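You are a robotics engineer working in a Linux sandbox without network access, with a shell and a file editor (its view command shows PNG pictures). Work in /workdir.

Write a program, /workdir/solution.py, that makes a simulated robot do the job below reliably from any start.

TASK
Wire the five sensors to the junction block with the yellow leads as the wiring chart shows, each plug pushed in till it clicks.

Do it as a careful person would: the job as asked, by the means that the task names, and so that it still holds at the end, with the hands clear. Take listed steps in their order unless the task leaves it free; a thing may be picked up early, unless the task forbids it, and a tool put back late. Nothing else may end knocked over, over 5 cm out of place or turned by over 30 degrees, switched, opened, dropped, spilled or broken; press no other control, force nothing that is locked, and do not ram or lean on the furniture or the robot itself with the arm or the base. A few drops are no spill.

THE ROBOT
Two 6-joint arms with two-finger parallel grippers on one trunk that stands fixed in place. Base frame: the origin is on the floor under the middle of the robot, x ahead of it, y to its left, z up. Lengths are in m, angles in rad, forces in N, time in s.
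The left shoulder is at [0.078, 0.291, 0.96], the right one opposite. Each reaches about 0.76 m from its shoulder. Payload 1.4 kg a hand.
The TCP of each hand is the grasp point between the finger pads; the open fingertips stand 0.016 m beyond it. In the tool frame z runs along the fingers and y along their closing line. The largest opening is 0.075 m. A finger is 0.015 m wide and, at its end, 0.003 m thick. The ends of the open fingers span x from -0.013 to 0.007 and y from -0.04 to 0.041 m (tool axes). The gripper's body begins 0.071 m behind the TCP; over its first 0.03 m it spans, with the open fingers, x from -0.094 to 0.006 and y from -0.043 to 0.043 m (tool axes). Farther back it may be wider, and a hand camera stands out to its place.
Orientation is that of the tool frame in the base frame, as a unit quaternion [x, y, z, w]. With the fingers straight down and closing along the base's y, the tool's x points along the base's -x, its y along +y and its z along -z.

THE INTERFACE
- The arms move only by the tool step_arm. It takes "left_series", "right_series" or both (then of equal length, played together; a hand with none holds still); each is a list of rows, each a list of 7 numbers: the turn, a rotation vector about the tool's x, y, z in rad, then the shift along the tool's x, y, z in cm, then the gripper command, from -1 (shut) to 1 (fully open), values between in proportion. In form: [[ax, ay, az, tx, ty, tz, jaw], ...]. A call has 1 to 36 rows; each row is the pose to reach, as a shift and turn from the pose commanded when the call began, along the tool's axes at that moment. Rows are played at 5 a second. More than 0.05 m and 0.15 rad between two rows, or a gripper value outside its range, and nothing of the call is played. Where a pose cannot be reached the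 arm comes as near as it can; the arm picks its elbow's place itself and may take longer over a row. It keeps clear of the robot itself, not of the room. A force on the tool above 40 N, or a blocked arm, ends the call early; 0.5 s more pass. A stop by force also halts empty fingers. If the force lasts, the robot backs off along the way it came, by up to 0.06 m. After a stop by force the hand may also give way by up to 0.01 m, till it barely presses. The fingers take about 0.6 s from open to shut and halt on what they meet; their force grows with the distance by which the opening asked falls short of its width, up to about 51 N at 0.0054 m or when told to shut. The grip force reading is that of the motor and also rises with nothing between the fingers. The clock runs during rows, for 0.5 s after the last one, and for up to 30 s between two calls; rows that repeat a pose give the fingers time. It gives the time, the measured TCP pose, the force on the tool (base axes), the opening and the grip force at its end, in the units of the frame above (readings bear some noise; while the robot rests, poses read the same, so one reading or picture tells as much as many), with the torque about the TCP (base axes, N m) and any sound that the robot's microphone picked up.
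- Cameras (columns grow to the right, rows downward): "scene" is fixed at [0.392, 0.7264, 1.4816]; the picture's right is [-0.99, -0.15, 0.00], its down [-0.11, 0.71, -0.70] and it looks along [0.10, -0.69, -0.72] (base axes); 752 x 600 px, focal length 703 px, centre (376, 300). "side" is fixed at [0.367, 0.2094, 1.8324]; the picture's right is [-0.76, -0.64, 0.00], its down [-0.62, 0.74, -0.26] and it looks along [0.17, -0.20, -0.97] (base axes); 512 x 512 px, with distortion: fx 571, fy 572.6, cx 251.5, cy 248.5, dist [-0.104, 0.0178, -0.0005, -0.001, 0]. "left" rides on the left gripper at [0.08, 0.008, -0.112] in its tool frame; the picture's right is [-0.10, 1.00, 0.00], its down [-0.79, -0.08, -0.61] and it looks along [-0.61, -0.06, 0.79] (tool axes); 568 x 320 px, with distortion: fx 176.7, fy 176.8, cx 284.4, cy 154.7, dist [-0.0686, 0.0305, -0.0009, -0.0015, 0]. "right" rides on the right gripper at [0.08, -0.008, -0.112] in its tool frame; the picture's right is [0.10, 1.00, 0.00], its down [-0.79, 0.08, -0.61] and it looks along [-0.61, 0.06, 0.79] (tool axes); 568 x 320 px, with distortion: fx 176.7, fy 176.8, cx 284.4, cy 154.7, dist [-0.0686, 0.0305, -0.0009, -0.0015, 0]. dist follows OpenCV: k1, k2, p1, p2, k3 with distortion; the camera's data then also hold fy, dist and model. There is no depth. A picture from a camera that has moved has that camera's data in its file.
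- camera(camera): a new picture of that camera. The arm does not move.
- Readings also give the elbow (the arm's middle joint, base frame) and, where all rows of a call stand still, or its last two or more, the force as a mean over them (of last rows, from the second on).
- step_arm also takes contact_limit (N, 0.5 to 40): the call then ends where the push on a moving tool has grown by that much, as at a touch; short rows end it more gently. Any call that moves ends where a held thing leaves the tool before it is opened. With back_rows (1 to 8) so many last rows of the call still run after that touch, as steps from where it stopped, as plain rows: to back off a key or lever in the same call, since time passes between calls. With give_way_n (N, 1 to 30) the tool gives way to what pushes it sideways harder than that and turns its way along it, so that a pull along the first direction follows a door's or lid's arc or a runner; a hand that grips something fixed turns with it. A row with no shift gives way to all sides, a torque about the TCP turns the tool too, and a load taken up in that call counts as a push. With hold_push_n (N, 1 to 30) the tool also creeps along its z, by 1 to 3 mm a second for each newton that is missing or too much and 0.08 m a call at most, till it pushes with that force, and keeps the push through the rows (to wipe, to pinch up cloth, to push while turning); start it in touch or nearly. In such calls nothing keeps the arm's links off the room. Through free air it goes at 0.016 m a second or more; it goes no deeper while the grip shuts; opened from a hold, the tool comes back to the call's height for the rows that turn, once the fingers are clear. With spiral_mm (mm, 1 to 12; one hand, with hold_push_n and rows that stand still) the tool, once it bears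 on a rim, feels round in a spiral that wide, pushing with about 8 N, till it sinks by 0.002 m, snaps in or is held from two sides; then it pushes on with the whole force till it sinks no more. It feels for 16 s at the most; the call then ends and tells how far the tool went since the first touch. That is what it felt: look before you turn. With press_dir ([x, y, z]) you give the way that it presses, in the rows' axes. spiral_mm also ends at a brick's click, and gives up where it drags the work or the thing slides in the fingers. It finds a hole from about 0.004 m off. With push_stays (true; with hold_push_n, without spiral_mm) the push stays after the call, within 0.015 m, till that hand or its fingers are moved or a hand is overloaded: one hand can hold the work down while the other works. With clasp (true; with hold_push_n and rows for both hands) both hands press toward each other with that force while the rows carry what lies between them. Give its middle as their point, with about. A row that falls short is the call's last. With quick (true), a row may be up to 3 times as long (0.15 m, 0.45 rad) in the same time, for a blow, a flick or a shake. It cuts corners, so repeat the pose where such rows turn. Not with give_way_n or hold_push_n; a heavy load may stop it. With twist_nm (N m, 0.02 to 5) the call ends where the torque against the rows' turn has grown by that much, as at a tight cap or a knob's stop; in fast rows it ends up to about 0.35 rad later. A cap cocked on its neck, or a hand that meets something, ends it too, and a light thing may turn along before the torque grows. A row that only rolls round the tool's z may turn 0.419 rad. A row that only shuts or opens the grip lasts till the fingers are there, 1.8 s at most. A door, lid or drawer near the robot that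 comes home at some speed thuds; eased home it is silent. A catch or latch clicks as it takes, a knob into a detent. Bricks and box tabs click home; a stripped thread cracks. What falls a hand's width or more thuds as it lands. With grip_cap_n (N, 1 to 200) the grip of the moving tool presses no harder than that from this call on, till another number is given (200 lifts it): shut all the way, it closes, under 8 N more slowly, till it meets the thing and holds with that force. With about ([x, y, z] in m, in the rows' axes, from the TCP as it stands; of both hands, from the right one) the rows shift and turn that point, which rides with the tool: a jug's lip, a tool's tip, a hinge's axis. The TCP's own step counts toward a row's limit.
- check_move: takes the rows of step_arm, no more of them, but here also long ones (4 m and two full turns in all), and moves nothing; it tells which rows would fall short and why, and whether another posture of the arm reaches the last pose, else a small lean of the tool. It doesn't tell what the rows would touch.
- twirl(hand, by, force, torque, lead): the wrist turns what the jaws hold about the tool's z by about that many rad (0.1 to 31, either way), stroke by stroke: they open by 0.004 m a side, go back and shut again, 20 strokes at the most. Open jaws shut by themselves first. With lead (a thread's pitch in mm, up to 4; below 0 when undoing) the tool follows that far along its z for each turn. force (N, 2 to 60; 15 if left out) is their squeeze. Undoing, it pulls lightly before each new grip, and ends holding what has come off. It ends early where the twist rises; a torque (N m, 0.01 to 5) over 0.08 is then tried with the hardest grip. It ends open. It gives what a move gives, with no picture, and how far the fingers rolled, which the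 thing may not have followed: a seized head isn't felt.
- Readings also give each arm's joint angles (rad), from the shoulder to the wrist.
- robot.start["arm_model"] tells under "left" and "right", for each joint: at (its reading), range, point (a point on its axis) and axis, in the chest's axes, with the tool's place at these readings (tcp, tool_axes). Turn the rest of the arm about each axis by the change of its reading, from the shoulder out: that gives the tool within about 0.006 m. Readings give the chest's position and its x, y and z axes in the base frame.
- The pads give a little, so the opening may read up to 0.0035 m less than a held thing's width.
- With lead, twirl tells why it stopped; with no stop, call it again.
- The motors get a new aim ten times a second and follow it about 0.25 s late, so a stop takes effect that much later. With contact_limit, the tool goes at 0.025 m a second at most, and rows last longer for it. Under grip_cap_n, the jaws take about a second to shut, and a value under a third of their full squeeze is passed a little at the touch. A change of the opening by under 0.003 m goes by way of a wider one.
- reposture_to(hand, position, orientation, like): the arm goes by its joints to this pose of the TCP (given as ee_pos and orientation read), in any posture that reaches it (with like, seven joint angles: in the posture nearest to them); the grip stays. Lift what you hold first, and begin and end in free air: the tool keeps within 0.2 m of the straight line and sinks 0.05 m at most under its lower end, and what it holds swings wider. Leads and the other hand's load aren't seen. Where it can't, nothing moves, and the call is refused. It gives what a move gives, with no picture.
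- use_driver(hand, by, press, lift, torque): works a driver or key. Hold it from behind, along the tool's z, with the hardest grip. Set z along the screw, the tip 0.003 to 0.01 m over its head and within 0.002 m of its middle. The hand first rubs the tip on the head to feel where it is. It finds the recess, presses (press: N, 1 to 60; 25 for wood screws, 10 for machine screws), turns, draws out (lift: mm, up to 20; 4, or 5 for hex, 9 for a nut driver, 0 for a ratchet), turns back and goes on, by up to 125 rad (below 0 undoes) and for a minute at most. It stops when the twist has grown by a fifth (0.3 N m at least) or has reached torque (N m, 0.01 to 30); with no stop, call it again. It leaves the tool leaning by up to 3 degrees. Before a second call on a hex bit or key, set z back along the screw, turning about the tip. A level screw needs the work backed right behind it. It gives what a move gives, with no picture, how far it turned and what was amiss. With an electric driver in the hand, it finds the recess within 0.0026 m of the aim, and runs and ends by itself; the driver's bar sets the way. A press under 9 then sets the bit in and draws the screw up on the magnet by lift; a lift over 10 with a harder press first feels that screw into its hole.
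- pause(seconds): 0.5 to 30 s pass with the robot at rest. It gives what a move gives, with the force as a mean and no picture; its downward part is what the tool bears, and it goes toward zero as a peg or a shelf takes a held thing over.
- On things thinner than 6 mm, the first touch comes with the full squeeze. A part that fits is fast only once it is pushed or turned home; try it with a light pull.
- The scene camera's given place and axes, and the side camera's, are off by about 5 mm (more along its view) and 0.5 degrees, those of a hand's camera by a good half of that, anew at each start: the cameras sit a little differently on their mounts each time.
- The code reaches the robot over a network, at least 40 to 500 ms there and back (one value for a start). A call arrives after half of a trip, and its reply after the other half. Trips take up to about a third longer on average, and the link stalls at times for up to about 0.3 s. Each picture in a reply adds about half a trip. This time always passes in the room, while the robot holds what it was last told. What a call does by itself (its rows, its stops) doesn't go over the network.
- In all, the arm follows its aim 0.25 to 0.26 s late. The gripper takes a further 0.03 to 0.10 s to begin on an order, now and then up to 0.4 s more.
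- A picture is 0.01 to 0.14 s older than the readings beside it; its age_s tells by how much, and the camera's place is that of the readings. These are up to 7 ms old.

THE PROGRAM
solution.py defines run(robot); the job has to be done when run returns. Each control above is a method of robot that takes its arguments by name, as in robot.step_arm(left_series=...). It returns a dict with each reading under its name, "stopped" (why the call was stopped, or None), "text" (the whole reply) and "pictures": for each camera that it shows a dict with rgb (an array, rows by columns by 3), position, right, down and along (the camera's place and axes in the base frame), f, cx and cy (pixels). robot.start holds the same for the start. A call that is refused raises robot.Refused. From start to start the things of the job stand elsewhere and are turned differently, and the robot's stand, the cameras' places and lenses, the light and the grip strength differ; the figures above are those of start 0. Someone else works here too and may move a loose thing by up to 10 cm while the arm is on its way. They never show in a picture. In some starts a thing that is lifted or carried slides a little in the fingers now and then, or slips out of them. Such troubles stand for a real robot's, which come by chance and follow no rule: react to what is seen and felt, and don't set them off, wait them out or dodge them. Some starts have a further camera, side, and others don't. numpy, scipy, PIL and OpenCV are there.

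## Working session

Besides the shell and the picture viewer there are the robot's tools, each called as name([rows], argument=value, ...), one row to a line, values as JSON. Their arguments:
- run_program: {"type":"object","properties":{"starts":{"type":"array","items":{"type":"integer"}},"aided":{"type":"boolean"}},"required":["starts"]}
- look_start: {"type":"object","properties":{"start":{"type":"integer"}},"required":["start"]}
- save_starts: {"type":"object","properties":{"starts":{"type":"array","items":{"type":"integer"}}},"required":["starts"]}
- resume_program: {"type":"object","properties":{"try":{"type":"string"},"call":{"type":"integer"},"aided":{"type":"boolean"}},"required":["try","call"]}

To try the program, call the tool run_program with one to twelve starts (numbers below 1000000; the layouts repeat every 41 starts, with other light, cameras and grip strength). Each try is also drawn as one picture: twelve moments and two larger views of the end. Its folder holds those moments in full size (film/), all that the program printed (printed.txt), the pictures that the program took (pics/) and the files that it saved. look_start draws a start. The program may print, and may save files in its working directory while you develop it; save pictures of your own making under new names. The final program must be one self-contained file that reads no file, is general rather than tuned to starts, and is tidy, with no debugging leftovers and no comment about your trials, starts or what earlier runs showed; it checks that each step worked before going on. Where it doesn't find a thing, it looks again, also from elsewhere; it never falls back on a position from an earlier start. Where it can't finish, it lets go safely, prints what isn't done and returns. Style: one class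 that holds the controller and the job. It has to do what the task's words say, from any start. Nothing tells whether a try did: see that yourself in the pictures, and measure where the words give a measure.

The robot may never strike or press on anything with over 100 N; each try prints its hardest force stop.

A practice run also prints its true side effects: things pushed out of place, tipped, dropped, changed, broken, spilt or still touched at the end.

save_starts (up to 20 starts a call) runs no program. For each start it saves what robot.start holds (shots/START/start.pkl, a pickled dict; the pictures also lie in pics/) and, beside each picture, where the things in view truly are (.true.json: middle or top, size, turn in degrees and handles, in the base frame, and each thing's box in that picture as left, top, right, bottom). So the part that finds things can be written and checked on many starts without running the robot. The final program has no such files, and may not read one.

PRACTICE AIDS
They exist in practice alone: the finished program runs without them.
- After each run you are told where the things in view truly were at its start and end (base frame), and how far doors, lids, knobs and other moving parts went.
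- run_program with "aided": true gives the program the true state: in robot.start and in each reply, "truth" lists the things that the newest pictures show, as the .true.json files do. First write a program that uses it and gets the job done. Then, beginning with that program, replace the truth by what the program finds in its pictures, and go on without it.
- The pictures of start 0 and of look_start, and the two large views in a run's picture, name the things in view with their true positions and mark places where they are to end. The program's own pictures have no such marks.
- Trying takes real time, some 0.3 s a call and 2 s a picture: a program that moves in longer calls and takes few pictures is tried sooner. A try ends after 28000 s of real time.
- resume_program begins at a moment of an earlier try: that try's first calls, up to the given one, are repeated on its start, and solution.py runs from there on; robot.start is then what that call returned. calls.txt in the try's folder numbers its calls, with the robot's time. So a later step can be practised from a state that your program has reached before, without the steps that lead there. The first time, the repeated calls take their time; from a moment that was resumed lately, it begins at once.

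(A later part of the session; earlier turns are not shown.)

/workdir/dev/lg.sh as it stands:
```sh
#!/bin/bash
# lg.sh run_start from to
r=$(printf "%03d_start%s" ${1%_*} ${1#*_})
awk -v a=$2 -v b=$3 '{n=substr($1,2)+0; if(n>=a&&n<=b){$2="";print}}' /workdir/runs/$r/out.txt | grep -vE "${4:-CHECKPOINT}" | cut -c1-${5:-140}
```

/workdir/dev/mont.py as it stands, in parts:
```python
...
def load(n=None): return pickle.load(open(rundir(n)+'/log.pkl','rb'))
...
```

```bash
cd /workdir && for s in 15 4 19; do echo == $s; dev/lg.sh 32_$s 0 500 'CHECKPOINT|calibrate' 170; done
```

```text
== 15
[10  look left True [175. 191.] [-1.9 1.6 -7.3] [-1. 0.5 3.2]
[14  look left True [172. 190.] [-2.5 0.3 -4.3] [ 0.1 -0.3 -0.5]
[16  look left True [39. 47.] [ 3.1 4.7 -11.6] [1.3 0.9 0. ]
[16  stretch left True [39. 47.]
[19  look right True [127. 175.] [ 1.1 -4.3 -12.3] [ 0.7 0.7 -0.3]
[25  look right True [52. 63.] [ 3.7 -3.1 -10.6] [-1.2 0.9 0. ]
[25  stretch right True [52. 63.]
[26  chart [ 0.3131 -0.137 0.1485] 0.5446 [4.9026 6.535 ] [4 3 2 1 0] [2 4 0 3 1]
[28  survey 2 sure 3s
[28  FREE [ 0.3185 0.2187 -0.0255] left (yaw=(0.75), tilt=-0.8, lean=(-0.38), back=0.028, radius=0.0065, toe=0.0048000000000000004, cost=(2.3924581400350013))
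[30  look left False [0. 0.] [-0. -0. 0.] [-0. 0. -0.]
[30  pick fit [ 0.3089 0.2228 -0.0255] [0.1102 0.9939 0. ] 0.6423
[32  look left False [0. 0.] [-0. -0. 0.] [-0. 0. -0.]
[32  pick fit [ 0.3066 0.2291 -0.0255] [0.1276 0.9918 0. ] 0.5521
[35  landed [ 0.2 -0.8 -2.2] [-0.1 -0.1 0. ] [-7.4 1.5 2.8]
[36  gentle 0.0074 [ 6.1 -1.9 -1.6] [-0.4 -1.6 -0.2]
[37  shut 0.0074 0.1 [ 6.1 -1.9 -1.8] [-0.4 -1.6 -0.2]
[43  follow [-1. 1. 6.] 0.75
[43  survey 2 sure 3s
[43  FREE [ 0.334 0.214 -0.0255] left (yaw=(1.0), tilt=-0.8, lean=(-0.38), back=0.017, radius=0.0065, toe=0.0048000000000000004, cost=(2.6322064772118448))
[45  look left False [0. 0.] [ 0. -0. 0.] [-0. -0. -0.]
[45  pick fit [ 0.3227 0.2199 -0.0255] [0.2249 0.9744 0. ] 0.6501
[47  look left False [0. 0.] [-0. -0. 0.] [-0. -0. -0.]
[47  pick fit [ 0.32 0.2272 -0.0255] [0.2031 0.9792 0. ] 0.5751
[49  landed [ 0.3 -1.9 1.4] [-0.2 -0.5 -0.2] [-6.3 0.4 2.2]
[50  gentle 0.0067 [ 2.5 -0.4 -0.6] [ 0.3 -0.7 -0. ]
[51  shut 0.0067 0.2 [ 2.5 -0.4 -0.6] [ 0.3 -0.7 -0. ]
[57  follow [-1. 1. 6.] 0.75
[57  survey 2 sure 3s
[57  FREE [ 0.3341 0.2142 -0.0255] left (yaw=(1.0), tilt=-0.8, lean=(-0.38), back=0.036, radius=0.0065, toe=0.0048000000000000004, cost=(2.6322064772118448))
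[59  look left False [0. 0.] [ 0. -0. 0.] [-0. -0. -0.]
[59  pick fit [ 0.3226 0.2183 -0.0255] [0.2244 0.9745 0. ] 0.665
[61  look left False [0. 0.] [-0. -0. 0.] [-0. -0. -0.]
[61  pick fit [ 0.3206 0.2236 -0.0255] [0.2014 0.9795 0. ] 0.6053
[65  landed [0. 1.4 1.2] [-0. 0.2 -0. ] [-13.5 0.8 3.9]
[66  gentle 0.0083 [ 2.4 -0.3 -1.4] [-0.1 -0.6 -0.2]
[67  shut 0.0083 0.0 [ 2.4 -0.3 -1.5] [-0.1 -0.6 -0.2]
[73  follow [-1. 1. 6.] 0.75
[73  survey 2 sure 3s
[73  FREE [ 0.3347 0.214 -0.0255] left (yaw=(1.0), tilt=-0.8, lean=(-0.38), back=0.028, radius=0.0065, toe=0.0048000000000000004, cost=(2.6322064772118448))
[75  look left False [0. 0.] [ 0. -0. 0.] [-0. -0. -0.]
[75  pick fit [ 0.3228 0.2193 -0.0255] [0.2361 0.9717 0. ] 0.6436
[77  look left False [0. 0.] [-0. -0. 0.] [-0. 0. -0.]
[77  pick fit [ 0.3221 0.2244 -0.0255] [0.2203 0.9754 0. ] 0.5957
[81  landed [2.4 0.3 2. ] [ 0. -0.4 0.1] [-4.9 0.8 2.2]
[82  gentle 0.008 [ 4.4 0.3 -0.2] [-0.2 -1.3 0.4]
[83  shut 0.008 0.2 [ 4.4 0.2 -0.2] [-0.2 -1.3 0.4]
[89  follow [-1. 1. 5.] 0.75
[89  survey 2 sure 2s
[89  FREE [ 0.335 0.2137 -0.0255] left (yaw=(1.0), tilt=-0.8, lean=(-0.38), back=0.017, radius=0.0065, toe=0.0048000000000000004, cost=(2.6322064772118448))
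[91  look left False [0. 0.] [ 0. -0. 0.] [-0. -0. -0.]
[91  pick fit [ 0.3233 0.2194 -0.0255] [0.2406 0.9706 0. ] 0.6365
[93  look left False [0. 0.] [-0. -0. 0.] [-0. 0. -0.]
[93  pick fit [ 0.3197 0.2271 -0.0255] [0.2389 0.971 0. ] 0.5094
[96  landed [0.3 1.1 1.4] [ 0.2 0.1 -0.2] [-7.8 1.2 3.1]
[97  gentle 0.0083 [ 2.3 0.6 -2. ] [-0.3 -0.6 -0.3]
[98  shut 0.0083 0.1 [ 2.3 0.6 -2.1] [-0.3 -0.6 -0.3]
[104  follow [-1. 1. 6.] 0.75
[104  survey 2 sure 2s
[104  FREE [ 0.3349 0.2142 -0.0255] left (yaw=(1.0), tilt=-0.8, lean=(-0.38), back=0.036, radius=0.0065, toe=0.0048000000000000004, cost=(2.6322064772118448))
[106  look left False [0. 0.] [ 0. -0. 0.] [-0. -0. -0.]
[106  pick fit [ 0.3235 0.2186 -0.0255] [0.2312 0.9729 0. ] 0.6727
[108  look left False [0. 0.] [-0. -0. 0.] [-0. -0. -0.]
[108  pick fit [ 0.3221 0.2228 -0.0255] [0.2273 0.9738 0. ] 0.6352
[111  landed [1.8 1.2 1.6] [-0.1 -0.3 0.2] [-3.8 0.5 2.1]
[112  gentle 0.007 [ 3.3 1.6 -0.8] [-0. -0.6 0.3]
[113  shut 0.007 0.1 [ 3.3 1.6 -0.8] [-0. -0.6 0.3]
[119  follow [-1. 1. 5.] 0.75
[119  survey 2 sure 3s
== 4
[10  look left True [175. 190.] [-5.4 0.4 -0.9] [-0.7 1.9 2.9]
[16  look left True [36. 41.] [ 4.7 4. -11. ] [ 1.3 0.8 -0. ]
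[16  stretch left True [36. 41.]
[19  look right True [149. 165.] [ -0.5 -14.5 -2.9] [-0.6 2.8 -1.5]
[25  look right True [55. 68.] [ 1.7 -2.3 -6.6] [-0.8 0.6 0. ]
[25  stretch right True [55. 68.]
[26  chart [ 0.2842 0.1335 -0.0159] 0.5196 [4.5274 8.1027] [4 3 2 1 0] [2 4 0 3 1]
[27  survey 1 sure 3s
[27  FREE [ 0.2847 -0.1758 -0.0255] right (yaw=(-0.25), tilt=-0.8, lean=(0.38), back=0.028, radius=0.0065, toe=0.0048000000000000004, cost=(1.7411059388817844))
[29  look right False [0. 6.] [-0. 0. 0.] [0. 0. 0.]
[29  pick fit [ 0.285 -0.1766 -0.0255] [-0.0079 -1. 0. ] 0.6811
[31  look right False [0. 0.] [-0. 0. 0.] [0. 0. 0.]
[31  pick fit [ 0.2824 -0.1764 -0.0255] [-0.0152 -0.9999 0. ] 0.6005
[34  landed [ 0.8 0.5 -3.4] [ 0.1 -0.4 0.1] [-4. -1.7 2.5]
[35  gentle 0.0138 [ 1.5 0.9 -4.4] [ 0.1 -0.6 0.1]
[36  shut 0.0127 49.0 [ 2.3 1.8 -3.8] [ 0.1 -0.7 0.2]
[44  follow [ -5. -1. -25.] 0.78
[44  survey 1 sure 2s
[44  FREE [ 0.2412 -0.1722 -0.0255] right (yaw=(0.0), tilt=-0.55, lean=(0.13), back=0.017, radius=0.0065, toe=0.0033000000000000004, cost=(0.7450000000000001))
[46  look right False [ 7. 24.] [-0. 0. 0.] [0. 0. 0.]
[46  pick fit [ 0.2426 -0.1713 -0.0255] [-0.4477 -0.8942 0. ] 0.6781
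[48  look right False [1. 9.] [-0. 0. 0.] [0. 0. 0.]
[48  pick fit [ 0.2421 -0.1727 -0.0255] [-0.4502 -0.893 0. ] 0.6201
[53  landed [-0.2 0.7 -4.8] [ 0.1 -0.2 0.1] [-3.5 -1.3 3.8]
[54  gentle 0.0133 [ 0.3 1. -5.4] [ 0.3 -0.3 -0.1]
[55  shut 0.0122 53.4 [ 0.8 1. -5.2] [ 0.3 -0.3 -0.1]
[63  follow [-13. -7. -51.] 0.78
[63  survey 1 sure 2s
[63  FREE [ 0.1791 -0.2057 -0.0255] right (yaw=(0.0), tilt=0, lean=(0.26), back=0.036, radius=0.0065, toe=-0.0, cost=(0.39))
[66  pick fit [ 0.1791 -0.206 -0.0255] [ 0.0894 -0.996 0. ] 0.6196
[68  pick fit [ 0.1785 -0.2052 -0.0255] [ 0.0796 -0.9968 0. ] 0.5501
[70  landed [-0.1 -0.1 1.7] [-0.1 -0.1 0.1] [2.5 2.1 5.3]
[71  gentle 0.013 [0.1 0.2 0.7] [-0.1 -0.1 0.1]
[72  shut 0.0122 53.0 [0.2 0.2 0.7] [-0.1 -0.1 0.1]
[73  plan pull 0.9
[75  follow [-13. -7. -51.] 0.78
[75  test pull 0.03 0.0002 True
[83  follow [-13. -7. -52.] 0.78
== 19
[10  look left True [141. 143.] [13.3 -0.4 10.1] [ 2.3 -2.5 -2.8]
[12  look left True [ 89. 106.] [-6.8 -5.3 -3.2] [0.1 0.1 0. ]
[16  stretch left True [36. 45.]
[19  look right True [159. 177.] [1.3 0.8 7.1] [ 0.9 0.3 -1.3]
[25  look right True [53. 59.] [ 1.8 -2.4 -7.2] [-0.8 0.4 -0. ]
[25  stretch right True [53. 59.]
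[26  chart [ 0.2702 0.02 -0.033 ] 0.6116 [7.5771 8.9757] [4 3 2 1 0] [2 4 0 3 1]
[28  survey 2 sure 6s
[28  FREE [ 0.3269 0.3496 -0.0255] left (yaw=(0.0), tilt=0, lean=(-0.26), back=0.028, radius=0.0065, toe=-0.0, cost=(0.39))
[31  look left False [21. 31.] [-0. -0. 0.] [ 0. 0. -0.]
[31  pick fit [ 0.3279 0.3499 -0.0255] [0.1554 0.9879 0. ] 0.6758
[33  look left False [0. 0.] [-0. -0. 0.] [ 0. 0. -0.]
[33  pick fit [ 0.3285 0.3497 -0.0255] [0.1646 0.9864 0. ] 0.6453
[35  landed [-0.2 -0. 0.5] [ 0.2 -0.1 -0.1] [2.4 0.2 4.1]
[36  gentle 0.0134 [ 0.1 0.1 -0.5] [ 0.2 -0.1 -0.1]
[37  shut 0.0128 45.0 [ 0.2 -0. -0.5] [ 0.4 -0.1 -0. ]
[38  plan pull 0.0
[41  follow [-16. -1. 100.] 0.67
[41  test pull 0.03 0.037 True
[46  drawn True [ 9. -2.3 -3.1] [ 3.4 -1. -1.8] 0.0125
[51  follow [23. -8. -5.] 0.22
[51  follow [-204. 180. -599.] 0.44
[52  >> step_arm stopped in row 11 (left hand): the force on the tool passed its limit at 40 N (the readings are from after the stop); the commanded pose is now the measu
[60  follow [ 9. -24. -81.] 0.21
[60  follow [-215. 183. -533.] 0.51
```

```bash
cd /workdir && for s in 45 60 17; do echo == $s; dev/lg.sh 32_$s 27 500 'CHECKPOINT|calibrate|look |pick fit|gentle|survey' 150; done; cat src/35_chart.py; cat dev/sv.py dev/tv.py dev/pv.py
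```

```text
== 45
[27  FREE [ 0.2851 -0.1824 -0.0255] right (yaw=(-0.25), tilt=-0.8, lean=(0.38), back=0.028, radius=0.0065, toe=0.0048000000000000004, cost=(1.74110593
[36  landed [ 1.4 0.6 -2.7] [ 0.2 -0.4 -0.1] [-0.5 1.7 1.2]
[38  shut 0.013 31.8 [ 2.3 -0.4 -4.7] [-0.1 -0.8 -0.2]
[46  follow [ -7. -7. -40.] 0.77
[46  FREE [ 0.2144 -0.168 -0.0255] right (yaw=(0.0), tilt=-0.55, lean=(0.0), back=0.017, radius=0.0065, toe=0.0033000000000000004, cost=(0.55))
[55  landed [ 1.4 0.4 -6.1] [ 0.1 -0.3 -0.1] [-5.4 -2.4 2.5]
[57  shut 0.0123 29.0 [ 1.5 0.5 -6. ] [ 0.1 -0. -0.3]
[58  plan pull 2.32
[60  follow [ -23. -3. -104.] 0.78
[60  test pull 0.03 0.0293 True
[65  drawn False [ 44.5 -15.4 -7.6] [ 17.4 6.6 -13.9] 0.0125
[70  follow [-10. -27. -94.] 0.51
[70  follow [ -16. -33. -170.] 0.79
[77  follow [ -8. -28. -99.] 0.52
[77  follow [ -13. -33. -171.] 0.78
[77  FREE [ 0.1284 -0.1667 -0.0255] right (yaw=(0.0), tilt=-0.3, lean=(0.0), back=0.036, radius=0.0065, toe=0.0018, cost=(0.3))
[85  landed [-1.6 0.1 -4.2] [-0.3 0.3 0.1] [ 0. -1.3 6.4]
[87  shut 0.0125 29.4 [-1.8 0.8 -4.5] [0.3 0.3 0.2]
[88  plan pull 1.82
[89  >> step_arm stopped in row 9 (right hand): the held thing left the tool; the commanded pose is now the measured one
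[91  follow [ -8. -28. -99.] 0.52
[91  follow [ -14. -34. -168.] 0.79
[91  test pull 0.03 0.0014 True
[98  follow [ -8. -28. -99.] 0.52
[98  follow [ -14. -33. -168.] 0.79
[98  FREE [ 0.107 -0.1511 -0.0255] right (yaw=(0.0), tilt=-0.3, lean=(0.0), back=0.028, radius=0.0065, toe=0.0018, cost=(0.3))
[104  landed [0.1 0.8 1.2] [ 0.1 -0. 0.4] [-2.5 -1.6 2.6]
[106  shut 0.0135 32.2 [-0.2 1.7 -2.3] [ 0.1 -0.1 0.5]
[107  plan pull 1.32
[109  follow [ -8. -28. -99.] 0.52
[109  follow [ -14. -34. -168.] 0.79
[109  test pull 0.03 0.001 True
[116  follow [ -8. -28. -99.] 0.52
[116  follow [ -14. -33. -168.] 0.79
== 60
[28  FREE [ 0.3295 0.3468 -0.0255] left (yaw=(0.0), tilt=0, lean=(-0.26), back=0.028, radius=0.0065, toe=-0.0, cost=(0.39))
[35  high [1.6 0.8 9. ] [ 0.1 -0.6 0.1]
[38  landed [-0.1 -0.3 8.4] [ 0.1 0. -0. ] [-1.6 0.4 3.9]
[40  shut 0.0073 0.3 [ 1.7 -0. 8.4] [ 0.1 -0.6 -0.1]
[47  follow [ 1. -2. -7.] 0.73
[47  FREE [ 0.3285 0.3472 -0.0255] left (yaw=(0.0), tilt=0, lean=(-0.26), back=0.017, radius=0.0065, toe=-0.0, cost=(0.39))
[58  landed [-0.1 1.8 0.6] [ 0.2 -0.2 0.1] [0.2 0.4 2.6]
[60  shut 0.0129 34.7 [-0.1 -0.1 -0.6] [ 0.1 -0.1 -0.3]
[61  plan pull 0.0
[64  follow [-19. -4. 82.] 0.64
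[64  test pull 0.03 0.0382 True
[69  drawn True [ 9. -2.4 -2.3] [ 3.4 -0.4 -2.6] 0.0125
[74  follow [-24. 9. -80.] 0.2
[74  follow [ 12. 153. 989.] 0.54
[83  follow [19. 19. -4.] 0.21
[83  follow [ 33. 164. 1010.] 0.57
== 17
[34  stretch right True [46. 52.]
[35  chart [ 0.3183 0.0452 -0.1999] 0.5906 [4.5077 7.4605] [4 3 2 1 0] [2 4 0 3 1]
[36  FREE [ 0.3186 -0.3611 -0.0255] right (yaw=(0.0), tilt=0, lean=(0.0), back=0.028, radius=0.0065, toe=-0.0, cost=(0.0))
[45  landed [ 1.8 -0.6 -4.6] [-0. -0.5 -0.3] [2.6 0.6 3.6]
[47  shut 0.0124 51.1 [-0.7 -1.1 -4.9] [-0.2 0. -0.4]
[48  plan pull 0.0
[51  follow [3. 4. 6.] 0.72
[51  test pull 0.03 0.0054 True
[59  follow [3. 4. 6.] 0.71

    # ------------------------------------------------------------ the wiring chart

    def cards(self, places):
        """The chart's poses for rows of x and y on the plate's axes, and its turn."""
        poses = np.tile(np.eye(4), (len(places), 1, 1))
        poses[:, :3, :3] = turn(places * UP) @ axes((-np.cos(CARD_LEAN), 0, np.sin(CARD_LEAN)),
                                                    (0, -1, 0))
        poses[:, :3, 3] = places * [1, 1, 0] + (TABLE_Z + 4) * MM * UP
        return self.plate @ poses

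    def fit_chart(self, views, place, spread, draws):
        """The place near this one where the chart's colours best match the views, and how well."""
        marks = [(SQUARE_X + d, d, 0) for d in (-10, 0, 10)] + [(x, 0, 2) for x in (-201, 170)]
        marks += [(DIGIT_X + 17 * a, 11 * b, 1) for a in (1, -1) for b in (1, -1)]
        marks = np.array([(x, y + d, kind) for x, d, kind in marks for y in ROW_Y])
        kinds, points = np.eye(3)[marks[:, 2]], marks * [MM, MM, 0]
        maps = [self.colour_maps(view.rgb) for view in views]
        maps = [blur(np.dstack([m[:YELLOW].max(0), m[YELLOW], 0.3 * m[WHITE]]), 1.5) for m in maps]

        def score(offsets):
            cards = self.cards(place + offsets)
            world = points @ cards[:, :3, :3].transpose(0, 2, 1) + cards[:, None, :3, 3]
            seen = sum(sample(m, project(view, world)) for m, view in zip(maps, views))
            return np.sqrt((seen * kinds).sum(2) / len(views)).mean(1)

        offsets, match = self.climb(score, spread, draws)
        return place + offsets, match

    def follow_chart(self, views):
        """Find the chart again, in case it has moved."""
        for spread, draws in (([0.02, 0.02, 0.08], 500), ([0.2, 0.2, 0.8], 30000)) if views else ():
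            place, match = self.fit_chart(views, self.chart_home, spread, draws)
            self.p('follow', np.round(1000 * (place - self.chart_home)), round(match, 2))  #DEV
            if match > 0.55:
                self.chart = self.cards(place[None])[0]
                return

    def read_rows(self, view, card):
        """For each row of the chart, how well it shows each colour and each digit."""
        patch = np.stack(np.meshgrid(np.arange(-20, 21), np.arange(-22, 23), [0]), -1)[:, :, 0]
        glyphs = [blur(cv2.polylines(np.zeros((35, 27), np.float32), [np.add(digit, (13, 17))],
                                     False, 1, 5), 1.5) for digit in DIGITS]
        palette = np.log(np.array(list(COLOURS.values())[:YELLOW]) + 10)
        maps, votes = self.colour_maps(view.rgb), np.zeros((2, len(ROW_Y), 5))
        for row, y in enumerate(ROW_Y):
            square = project(view, apply(card, (0.3 * patch + (SQUARE_X, y, 0)) * MM))
            if sample(maps[:YELLOW].max(0), square).min() > 0.2:
                tint = np.log(sample(view.rgb, square).mean((0, 1)) + 10)
                votes[0, row] = np.exp(-(tint - palette).var(1) / 0.1)
            field = project(view, apply(card, (patch + (DIGIT_X, y, 0)) * MM))
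            ink = -sample(view.rgb[..., :2].mean(2), field, np.nan)
            if np.isfinite(ink).all() and sample(maps[YELLOW], field).mean() > 0.25:
                fits = np.array([cv2.matchTemplate(ink, glyph, cv2.TM_CCOEFF_NORMED).max()
                                 for glyph in glyphs])
                votes[1, row] = ramp(fits.max(), 0.7, 0.9) * np.exp(25 * (fits - fits.max()))
        return votes

    def read_chart(self, views):
        """Find the chart and read which sensor goes to which port; True if beyond doubt."""
        place, match = self.fit_chart(views, np.array([0.35, 0, 0]), [0.2, 0.3, 0.45], 30000)
        votes = np.zeros((2, len(ROW_Y), 5))
        for view in views:
            seen, _ = self.fit_chart([view], place, [0.015, 0.015, 0.04], 500)
            votes += self.read_rows(view, self.cards(seen[None])[0])
        orders = np.array(list(itertools.permutations(range(5))))
        totals = votes[:, np.arange(5), orders].sum(2)
        self.p('chart', place, match, np.diff(np.sort(totals)[:, -2:]).ravel(), *orders[totals.argmax(1)])  #DEV
        if np.diff(np.sort(totals)[:, -2:]).min() < 0.6:
            return False
        self.chart, self.chart_home = self.cards(place[None])[0], place
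        for colour, port in orders[totals.argmax(1)].T.tolist():
            self.wiring.update({SENSORS[colour]: port, port: SENSORS[colour]})
        return True
import sys; sys.path.insert(0,'/workdir/dev')
from vis import *
# montage of survey pictures, cropped to the work area
ims=[]
for r in sys.argv[3:]:
    r,_,sel=r.partition(':'); L=[l for l in load(r) if l['cam']==sys.argv[1] and l['plate'] is not None]; w=W(0)
    if sel: L=[L[i] for i in eval(sel)]
    for l in L:
        v=V(w,l); p=project(v,apply(w.plate,[(x,y,z) for x in(-0.08,0.27) for y in(-0.38,0.42) for z in(-0.03,0.05)])); a=np.maximum(p.min(0),0).astype(int); b=p.max(0).astype(int)
        ims.append(lab(l['pic']['rgb'][a[1]:b[1],a[0]:b[0]],r+' '+l['tag']))
mont(ims,int(sys.argv[2]),w=min(1900//int(sys.argv[2]),700))
import sys; sys.path.insert(0,'/workdir/dev')
from vis import *
# tv.py cam cols run:calls  top-down montage of fixed-camera pictures
ims=[]
for r in sys.argv[3:]:
    r,_,sel=r.partition(':'); L=[l for l in load(r) if l['cam']==sys.argv[1] and l['plate'] is not None]; w=W(0)
    if not L: L=[l for l in load(r) if l['cam']=='scene' and l['plate'] is not None]
    if sel=='end': L=L[-1:]
    elif sel: sel=eval(sel); L=[l for l in L if int(l['tag'].split()[0]) in sel]
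    for l in L:
        v=V(w,l); g=np.stack(np.meshgrid(np.arange(0.40,-0.10,-0.002),np.arange(0.48,-0.46,-0.002),[-0.03],indexing='ij'),-1)[:,:,0]
        ims.append(lab(sample(v.rgb,project(v,apply(w.plate,g))).astype(np.uint8),r+' '+l['tag']))
mont(ims,int(sys.argv[2]))
import sys; sys.path.insert(0,'/workdir/dev')
from vis import *
# pv.py cols radius run:calls ...   (radius 0 = whole picture)
ims=[]; r0=int(sys.argv[2])
for r in sys.argv[3:]:
    r,_,sel=r.partition(':'); sel=eval(sel)
    for l in load(r):
        if int(l['tag'].split()[0]) in sel: ims.append(lab(crop(l['pic']['rgb'],(285,125),r=r0,z=max(1,135//r0)) if r0 else l['pic']['rgb'],r+' '+l['tag']))
mont(ims,int(sys.argv[1]))
```

View /workdir/runs/032_start19/film.png

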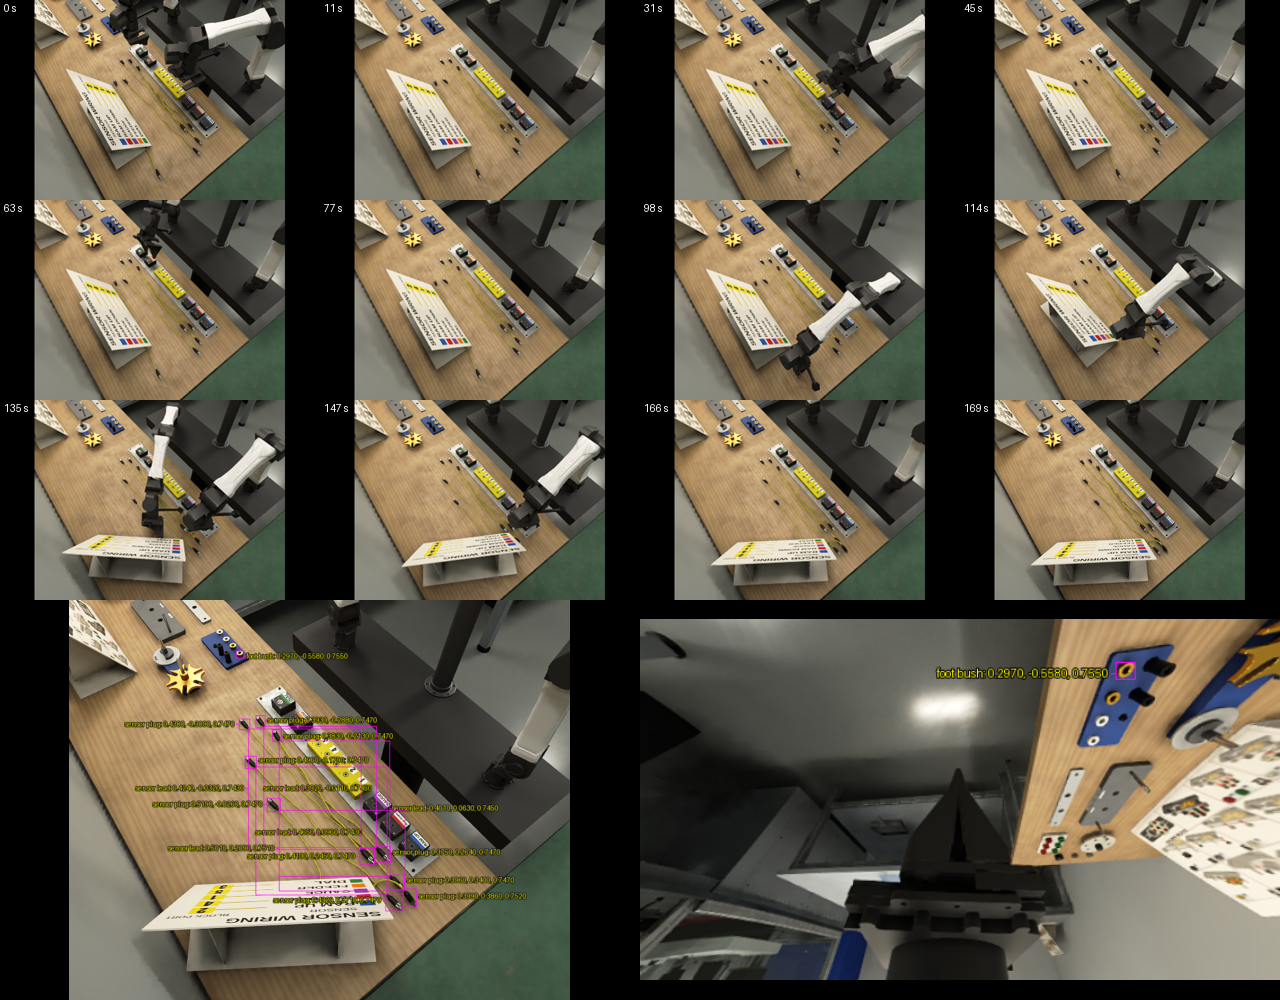

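```bash
cd /workdir && cat dev/vis.py | head -40; ls runs/032_start19/film runs/032_start19/pics | head -60; python - <<'E'
import json
for s in (19,17):
    for t in json.load(open(f'/workdir/shots/{s}/pics/000_side.true.json')) if __import__('os').path.exists(f'/workdir/shots/{s}/pics/000_side.true.json') else json.load(open(f'/workdir/shots/{s}/pics/000_scene.true.json')):
        if isinstance(t,dict) and 'chart' in t.get('name',''): print(t)
E
```

```text
import sys; sys.path.insert(0,'/workdir/dev')
from wiring import *; from mont import *; import time
np.set_printoptions(precision=4,suppress=True,linewidth=170)
def W(i=0): return Wiring(Record(start=pickle.load(open(f'/workdir/shots/{i}/start.pkl','rb'))))
def V(w,l):
    w.plate=l['plate']; w.error=l['error']; w.reading=l['r']
    if w.plate is not None: w.table=w.plate[2,3]+TABLE_Z*MM
    return Record(rgb=l['pic']['rgb'].astype(np.float32),**{k:v for k,v in l['view'].items() if k!='maps'})
def outline(v,tip,way):
    b=unit(np.cross(way,tip-v.pose[:3,3])); P=[]
    for a,e,r,_ in PLUG: P+=[(a,r),(e,r)]
    P=np.array(P+[(a,-r) for a,r in P[::-1]])*MM
    return project(v,tip-P[:,:1]*way+P[:,1:]*b)
def crop(img,c,polys=(),r=45,z=4,pts=()):
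    x0,y0=int(c[0])-r,int(c[1])-r
    im=cv2.warpAffine(np.clip(img,0,255).astype(np.uint8),np.array([[z,0,-x0*z],[0,z,-y0*z]],float),(2*r*z,2*r*z),flags=cv2.INTER_CUBIC)
    for k,p in enumerate(polys): cv2.polylines(im,[np.round((p-[x0,y0])*z*16).astype(np.int32)],True,[(255,0,255),(0,255,255),(0,255,0)][k%3],1,cv2.LINE_AA,4)
    for p in pts: cv2.circle(im,tuple(np.round((p-[x0,y0])*z).astype(int).tolist()),2,(255,0,0),-1)
    return im
runs/032_start19/film:
00_0s.png
01_11s.png
02_31s.png
03_45s.png
04_63s.png
05_77s.png
06_98s.png
07_114s.png
08_135s.png
09_147s.png
10_166s.png
11_169s.png

runs/032_start19/pics:
000_left.json
000_left.png
000_right.json
000_right.png
000_scene.json
000_scene.png
000_side.json
000_side.png
004_left.json
004_left.png
008_right.json
008_right.png
009_scene.json
009_scene.png
010_side.json
010_side.png
013_left.json
013_left.png
015_left.json
015_left.png
018_left.json
018_left.png
021_left.json
021_left.png
025_right.json
025_right.png
029_right.json
029_right.png
032_right.json
032_right.png
035_right.json
035_right.png
038_scene.json
038_scene.png
039_side.json
039_side.png
043_left.json
043_left.png
046_left.json
046_left.png
055_scene.json
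055_scene.png
056_side.json
056_side.png
064_scene.json
```

```bash
cd /workdir && python - <<'E'
import cv2,numpy as np,glob
f=sorted(glob.glob('runs/032_start19/pics/*scene.png')); print(f)
ims=[cv2.imread(x) for x in (f[2],f[3],f[4],f[-1])]
ims=[cv2.resize(i[250:600,60:560],None,fx=1.9,fy=1.9,interpolation=cv2.INTER_CUBIC) for i in ims]
cv2.imwrite('tmp/m.png',np.vstack([np.hstack(ims[:2]),np.hstack(ims[2:])]))
E
```

```text
['runs/032_start19/pics/000_scene.png', 'runs/032_start19/pics/009_scene.png', 'runs/032_start19/pics/038_scene.png', 'runs/032_start19/pics/055_scene.png', 'runs/032_start19/pics/064_scene.png', 'runs/032_start19/pics/068_scene.png', 'runs/032_start19/pics/079_scene.png']
```

View /workdir/tmp/m.png

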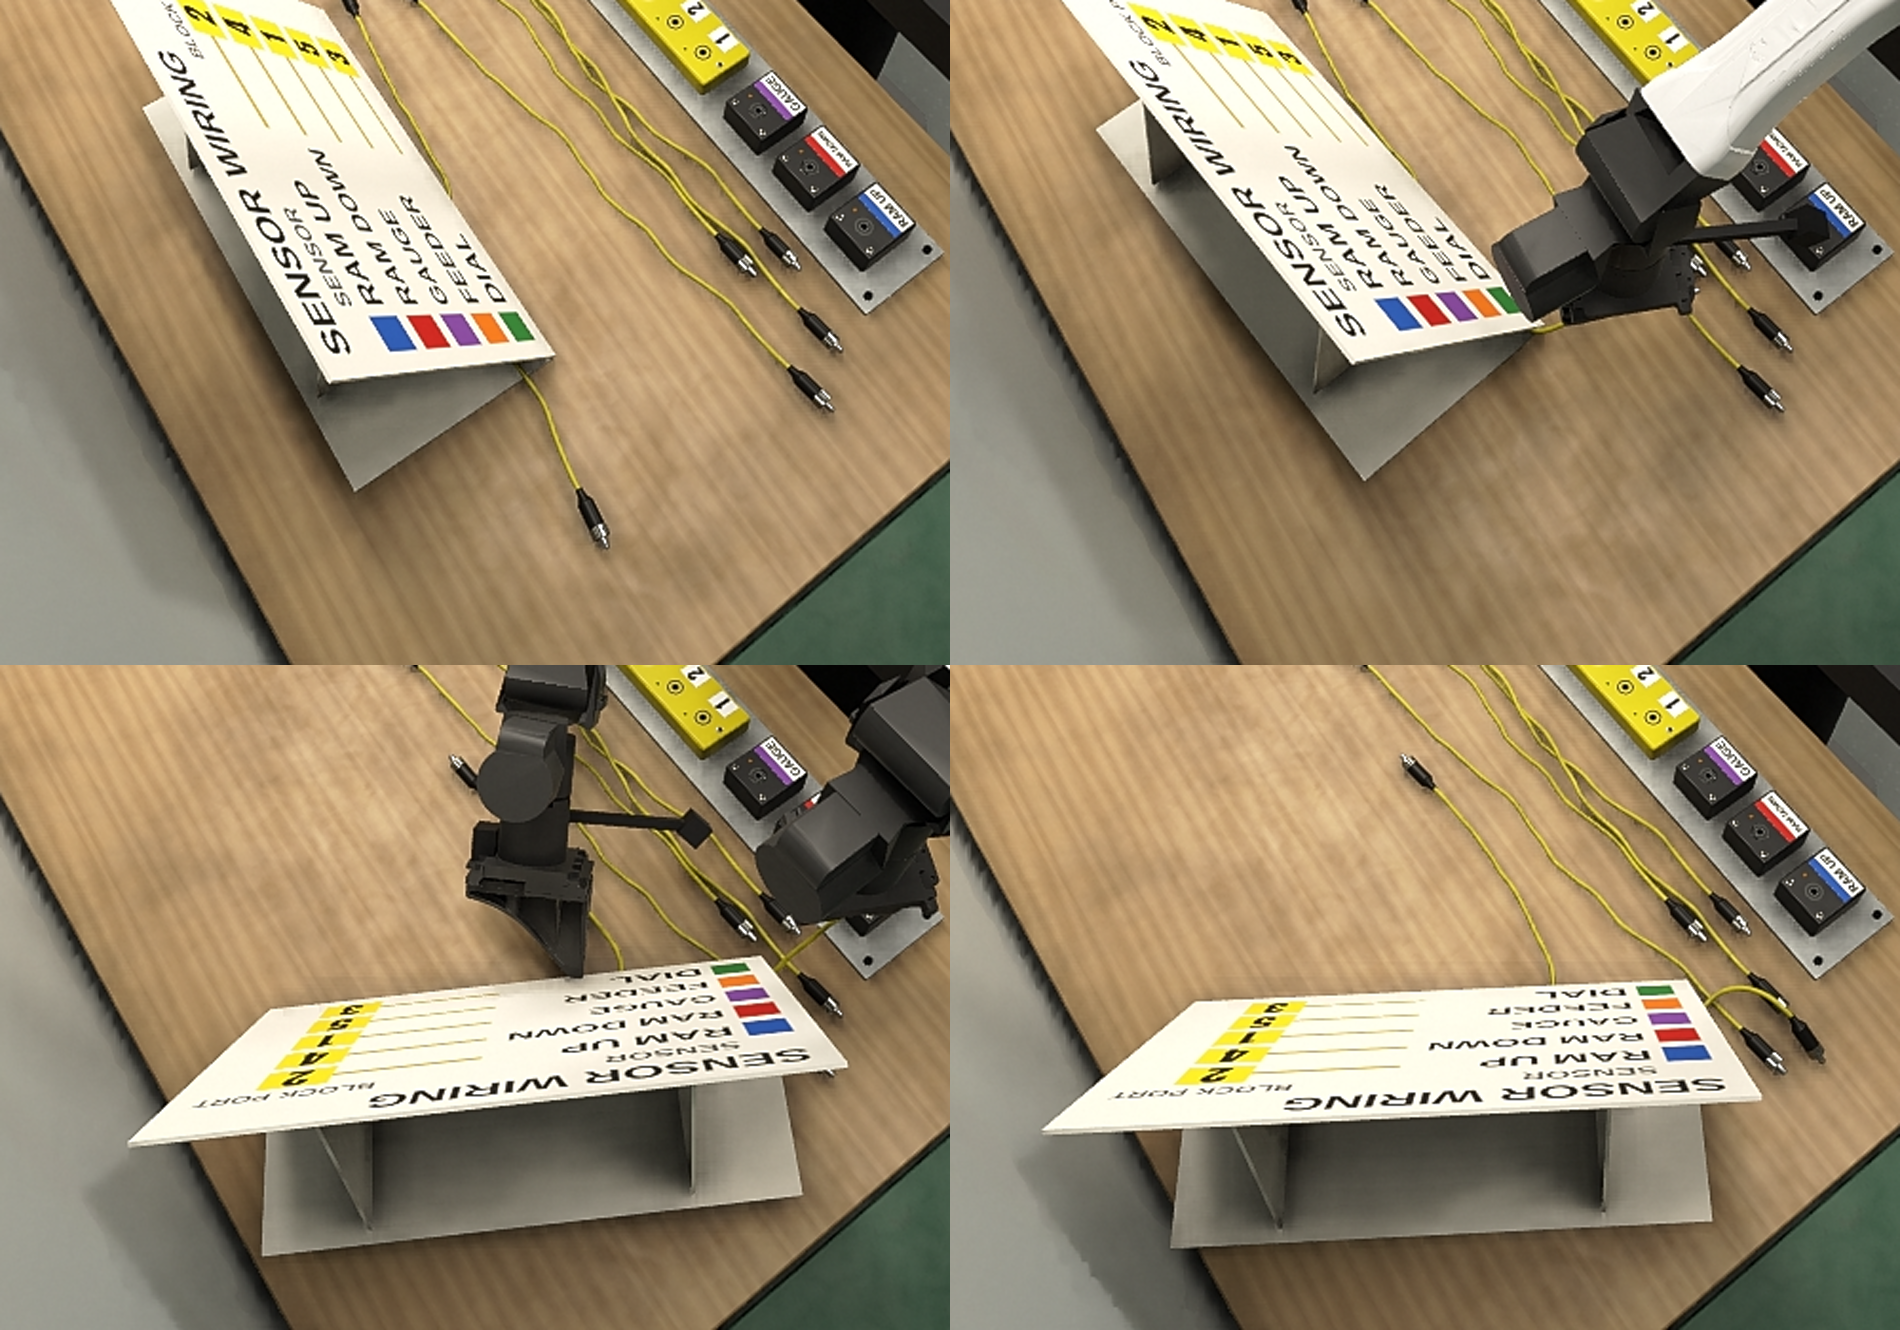

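```bash
cd /workdir && cat dev/exp_free.py; dev/lg.sh 30_19 30 500 'CHECKPOINT|calibrate|look |pick fit|gentle|survey' 130 | tail -32; dev/lg.sh 31_97 60 500 'CHECKPOINT|calibrate|look |pick fit|gentle|survey' 130 | tail -28
```

```text
import sys; sys.path.insert(0,'/workdir/dev')
from lab import *
TIP=FINGER_APEX*[1,0,1]
def caught(w):
    C=np.linalg.inv(w.chart); best=[]
    for e in w.layout.ends:
        if e.real and e.mate:
            a,b=apply(C,[e.waist,e.other])
            if abs(a[0])>0.21 and b[0]*np.sign(a[0])<0.21:
                t=(0.21*np.sign(a[0])-a[0])/(b[0]-a[0]); best.append(((a+t*(b-a))[2]/0.866,np.sign(a[0]),e))
    return min(best,key=lambda b:b[0])
def plan_steady(w,hand,side):
    opts=[]
    for pull in (0,0.02,0.04,0.06):
        spot=apply(w.chart,[0.19*side,0.015,0])+pull*unit(w.chart[:3,2]*[1,1,0]); out=unit((spot-w.links[hand].foot)*[1,1,0])
        for pitch in np.arange(0.2,1.3,0.1):
            for roll in (0,1,-1,1.57,-1.57):
              for yaw in (0,0.25,-0.25):
                o=turn(yaw*UP)@out
                z=o*np.cos(pitch)-UP*np.sin(pitch); R=turn(roll*z)@axes(z,-o); T=pose(R,spot-R@TIP)
                if w.margin(hand,w.posture(hand,T))>0.05 and w.room(hand,shifted(T,0.025*w.chart[:3,2]))>0.003:
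                    opts.append((abs(pitch-0.7)+0.1*abs(roll)+20*pull+abs(yaw),pull,pitch,(roll,yaw),T))
    return min(opts,key=lambda o:o[0]) if opts else None
def chart_now(w,update=False,vs=None):
    vs=vs or [w.look('scene')]
    p,m=w.fit_chart(vs,w.p0,[0.1,0.1,0.4],12000)
    if update: w.chart=w.cards(p[None])[0]
    return np.round(1000*(p-w.p0)),round(m,2)
def tow_pose(w,hand,other,held,point,way):
    def P(y,l,t):
        hd=turn(y*UP)@way; R=turn(l*hd)@axes(hd*np.sin(t)-UP*np.cos(t),hd); return pose(R,point-R@held.pinch)
    c,r=w.hand_balls(AJAR); ob=apply(w.tool(other),c)
    def clr(G): return (distance(apply(G,c)[:,None],ob)-r-r[:,None]).min()
    return P(*min(itertools.product((0,0.4,-0.4,0.8,-0.8),(0,0.3,-0.3,0.6,-0.6),(0,-0.3,-0.6)),key=lambda a:200*max(0.005-w.room(hand,P(*a)),0)+50*max(0.035-clr(P(*a)),0)+2*abs(a[0])+0.5*abs(a[1])+abs(a[2])))
def grab(w,hand,near):
    for k in range(5):
        vs=w.inspect(); w.survey(vs,False); w.p('chart',*chart_now(w,True,vs))
        plug=min((e for e in w.layout.ends if e.real),key=lambda e:distance(e.waist,near)); near=plug.waist
        style=w.plan_grip(hand,plug,[s for s in w.styles('shift') if abs(s.yaw)<1.5]); w.p('grab',plug.waist,style and (style.yaw,style.tilt,style.lean))
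        held=w.pick(hand,plug,style)
        if held: return plug,style,held
def job(w):
    variant=int(os.getcwd().split('start')[-1])//41%3
    w.prepare(); w.survey(w.inspect(),False)
    w.p0=np.r_[w.on_plate(w.chart[:3,3])[:2],np.arctan2((w.plate[:3,:3].T@w.chart[:3,0])[0],-(w.plate[:3,:3].T@w.chart[:3,0])[1])]
    d,side,plug=caught(w); hand,other=('right','left') if side>0 else ('left','right')
    plug,style,held=grab(w,hand,plug.waist)
    corner=apply(w.chart,[0.21*side,0,0]); L=distance(corner,plug.waist); front=unit(w.chart[:3,2]*[1,1,0])
    way=unit(1.2*w.chart[:3,0]*side+front); place=Record(waist=corner+(L+0.01)*way,way=way); place.waist[2]=w.table+PLUG_RADIUS
    sty=w.plan_grip(hand,place,[s for s in w.styles('shift') if abs(s.yaw)<0.3])
    w.lay_down(hand,held,w.grip_pose(place,sty)[0],-0.01)
    plug,style,held=grab(w,hand,place.waist)
    corner=apply(w.chart,[0.21*side,0,0]); L=distance(corner,plug.waist); n=w.chart[:3,2]; front=unit(n*[1,1,0])
    way=unit((0.45,0.1,0.85)[variant]*w.chart[:3,0]*side+front)
    w.glide(hand,tow_pose(w,hand,other,held,corner+(L-0.015)*way+0.025*UP,way),0.01)
    w.p('chart',*chart_now(w,True)); st=plan_steady(w,other,side); w.p('block',st[:4]); T=st[4]
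    w.jaw[other]=0.0
    w.travel(other,shifted(T,0.04*n)); w.glide(other,shifted(T,0.003*n),0.005); w.p('at',*w.err(other,T),w.force(other))
    for s in (0.01,0.03,0.05,0.07,0.09,0.11,0.13,0.15):
        G=tow_pose(w,hand,other,held,corner+(L+s)*way+(0.025+0.2*s)*UP,way)
        w.glide(hand,G,0.005); w.p('pull',s,w.err(hand,G)[0],w.force(hand),w.opening(hand),*chart_now(w))
        if not w.opening(hand)>0.01 or (s>0.06 and np.linalg.norm(w.err(hand,G)[0])<10): break
    w.let_go(hand); w.relax(other); w.inspect()
run=guarded(job)
[33  high [-3.2 0.1 5.4] [0.1 0.9 0.1]
[36  landed [-0.5 1.6 5.2] [ 0.1 -0.1 0.2] [-4.1 0. 4.5]
[38  shut 0.0128 56.1 [-0.2 1.3 5. ] [ 0.1 -0.3 0.3]
[41  chart [ 0. -1. -7.] 0.71
[46  at [-6. 0.9 6.9] [ 0.3 -0.5 -0.3] [-4. -4.7 2.6] [ 0. -1. -7.] 0.71
[49  pull -0.01 0.029 [11.1 -2.6 -3.1] [ 0.3 -2.8 -0.6] [ 6.2 0.5 -2.6] [-5.1 -4.2 3.3] 0.0128 [-1. 1. 12.] 0.71
[53  pull 0.01 0.041 [11.9 -0.3 -1.4] [ 0.7 -4.3 -0.3] [ 8.8 -0.4 -3. ] [-6.4 -3.2 3.7] 0.0128 [-3. 16. 58.] 0.71
[57  pull 0.025 0.039 [18.9 1.9 -3. ] [ 1.2 -5.6 -0.6] [ 7.8 -1.4 -4.1] [-7.7 -2.9 1.7] 0.0128 [-6. 23. 80.] 0.7
[61  pull 0.04 0.044 [17.4 3.1 -4.5] [ 1.3 -6. -0.6] [ 9.9 -0.7 -5.9] [-8.5 -2.2 4. ] 0.0128 [ -8. 36. 119.] 0.7
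[65  pull 0.055 0.046 [-6.4 1.4 -3.2] [0.3 1.4 0.2] [ 2.5 1.4 -1.2] [-3. -3. 1.8] 0.0125 [ 56. 38. -128.] 0.73
[69  pull 0.07 0.092 [-2. -1.9 -0.1] [ 0. 0.9 -0.1] [ 2.7 1.6 -1.6] [-2.1 -3.1 1.8] 0.0125 [ 56. 38. -128.] 0.73
[73  pull 0.085 0.105 [-0.5 0.5 -1.9] [-0. 0. -0.2] [ 2.8 0.9 -2.7] [-2.2 -3.6 0.5] 0.0125 [ 56. 38. -128.] 0.73
[77  pull 0.1 0.118 [0.1 0.3 1.9] [ 0.1 -0.1 0.2] [ 1.8 1. -1.9] [-2.1 -3.6 1.8] 0.0125 [ 56. 38. -128.] 0.73
[81  pull 0.13 0.145 [-0.6 0.8 -0.6] [ 0. -0.1 0.2] [ 2.2 1.5 -2.1] [-2.8 -3.1 1.7] 0.0125 [ 56. 38. -128.] 0.73
[85  pull 0.16 0.172 [-0.8 -1.1 0.1] [ 0. -0.2 -0.4] [ 0.9 0.1 -0.7] [-1.7 -2.6 1. ] 0.0125 [ 56. 38. -128.] 0.73
[89  pull 0.2 0.208 [ 0.5 -0.1 -1. ] [-0.3 0.1 -0. ] [ 2.3 2. -1. ] [-1.8 -2.5 0.3] 0.0125 [ 56. 38. -128.] 0.73
[61  high [-1.1 -0.3 2.7] [ 0.1 -0.1 -0.2]
[64  landed [ 1.5 -0.7 2.6] [-0.1 -0.2 -0.1] [-2. 0.5 3.1]
[66  shut 0.0121 57.7 [1.9 0. 2.6] [ 0. -0.3 -0.1]
[69  chart [-10. 6. 26.] 0.85
[69  block ((0.15700000000000025), 0, (0.7000000000000002), (1.57, 0))
[71  at [-1.1 2.6 8.8] [ 0.8 -1.1 0.3] [-6.6 -2.2 3.1]
[73  pull 0.01 [12.9 -4. -2.2] [ 3.8 -1.9 -1.1] 0.0121 [-6. 11. 7.] 0.8
[75  pull 0.03 [22.5 -6.2 1.7] [ 6.7 -1.9 -2. ] 0.0121 [-10. 21. 21.] 0.77
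[77  pull 0.05 [27.1 -7.1 3. ] [10.3 -4.5 -2.6] 0.0121 [-15. 37. 47.] 0.74
[79  pull 0.07 [32.5 -5.7 3.3] [ 9.6 -2.7 -3.3] 0.0121 [-19. 51. 74.] 0.73
[81  pull 0.09 [38. -6.7 3.7] [10.4 -2.2 -4.3] 0.0121 [-21. 60. 100.] 0.72
[83  pull 0.11 [47.8 -6.7 -7.6] [ 2.2 -3. -3.5] 0.0121 [-19. 64. 111.] 0.73
[85  pull 0.13 [ 9.7 -3.5 -2.7] [ 3.7 -1. -0.7] 0.0121 [ 1. 58. 142.] 0.76
[87  pull 0.15 [-3.9 1.3 0.2] [ 4. -0.8 -1.3] 0.0121 [ 1. 58. 141.] 0.76
```

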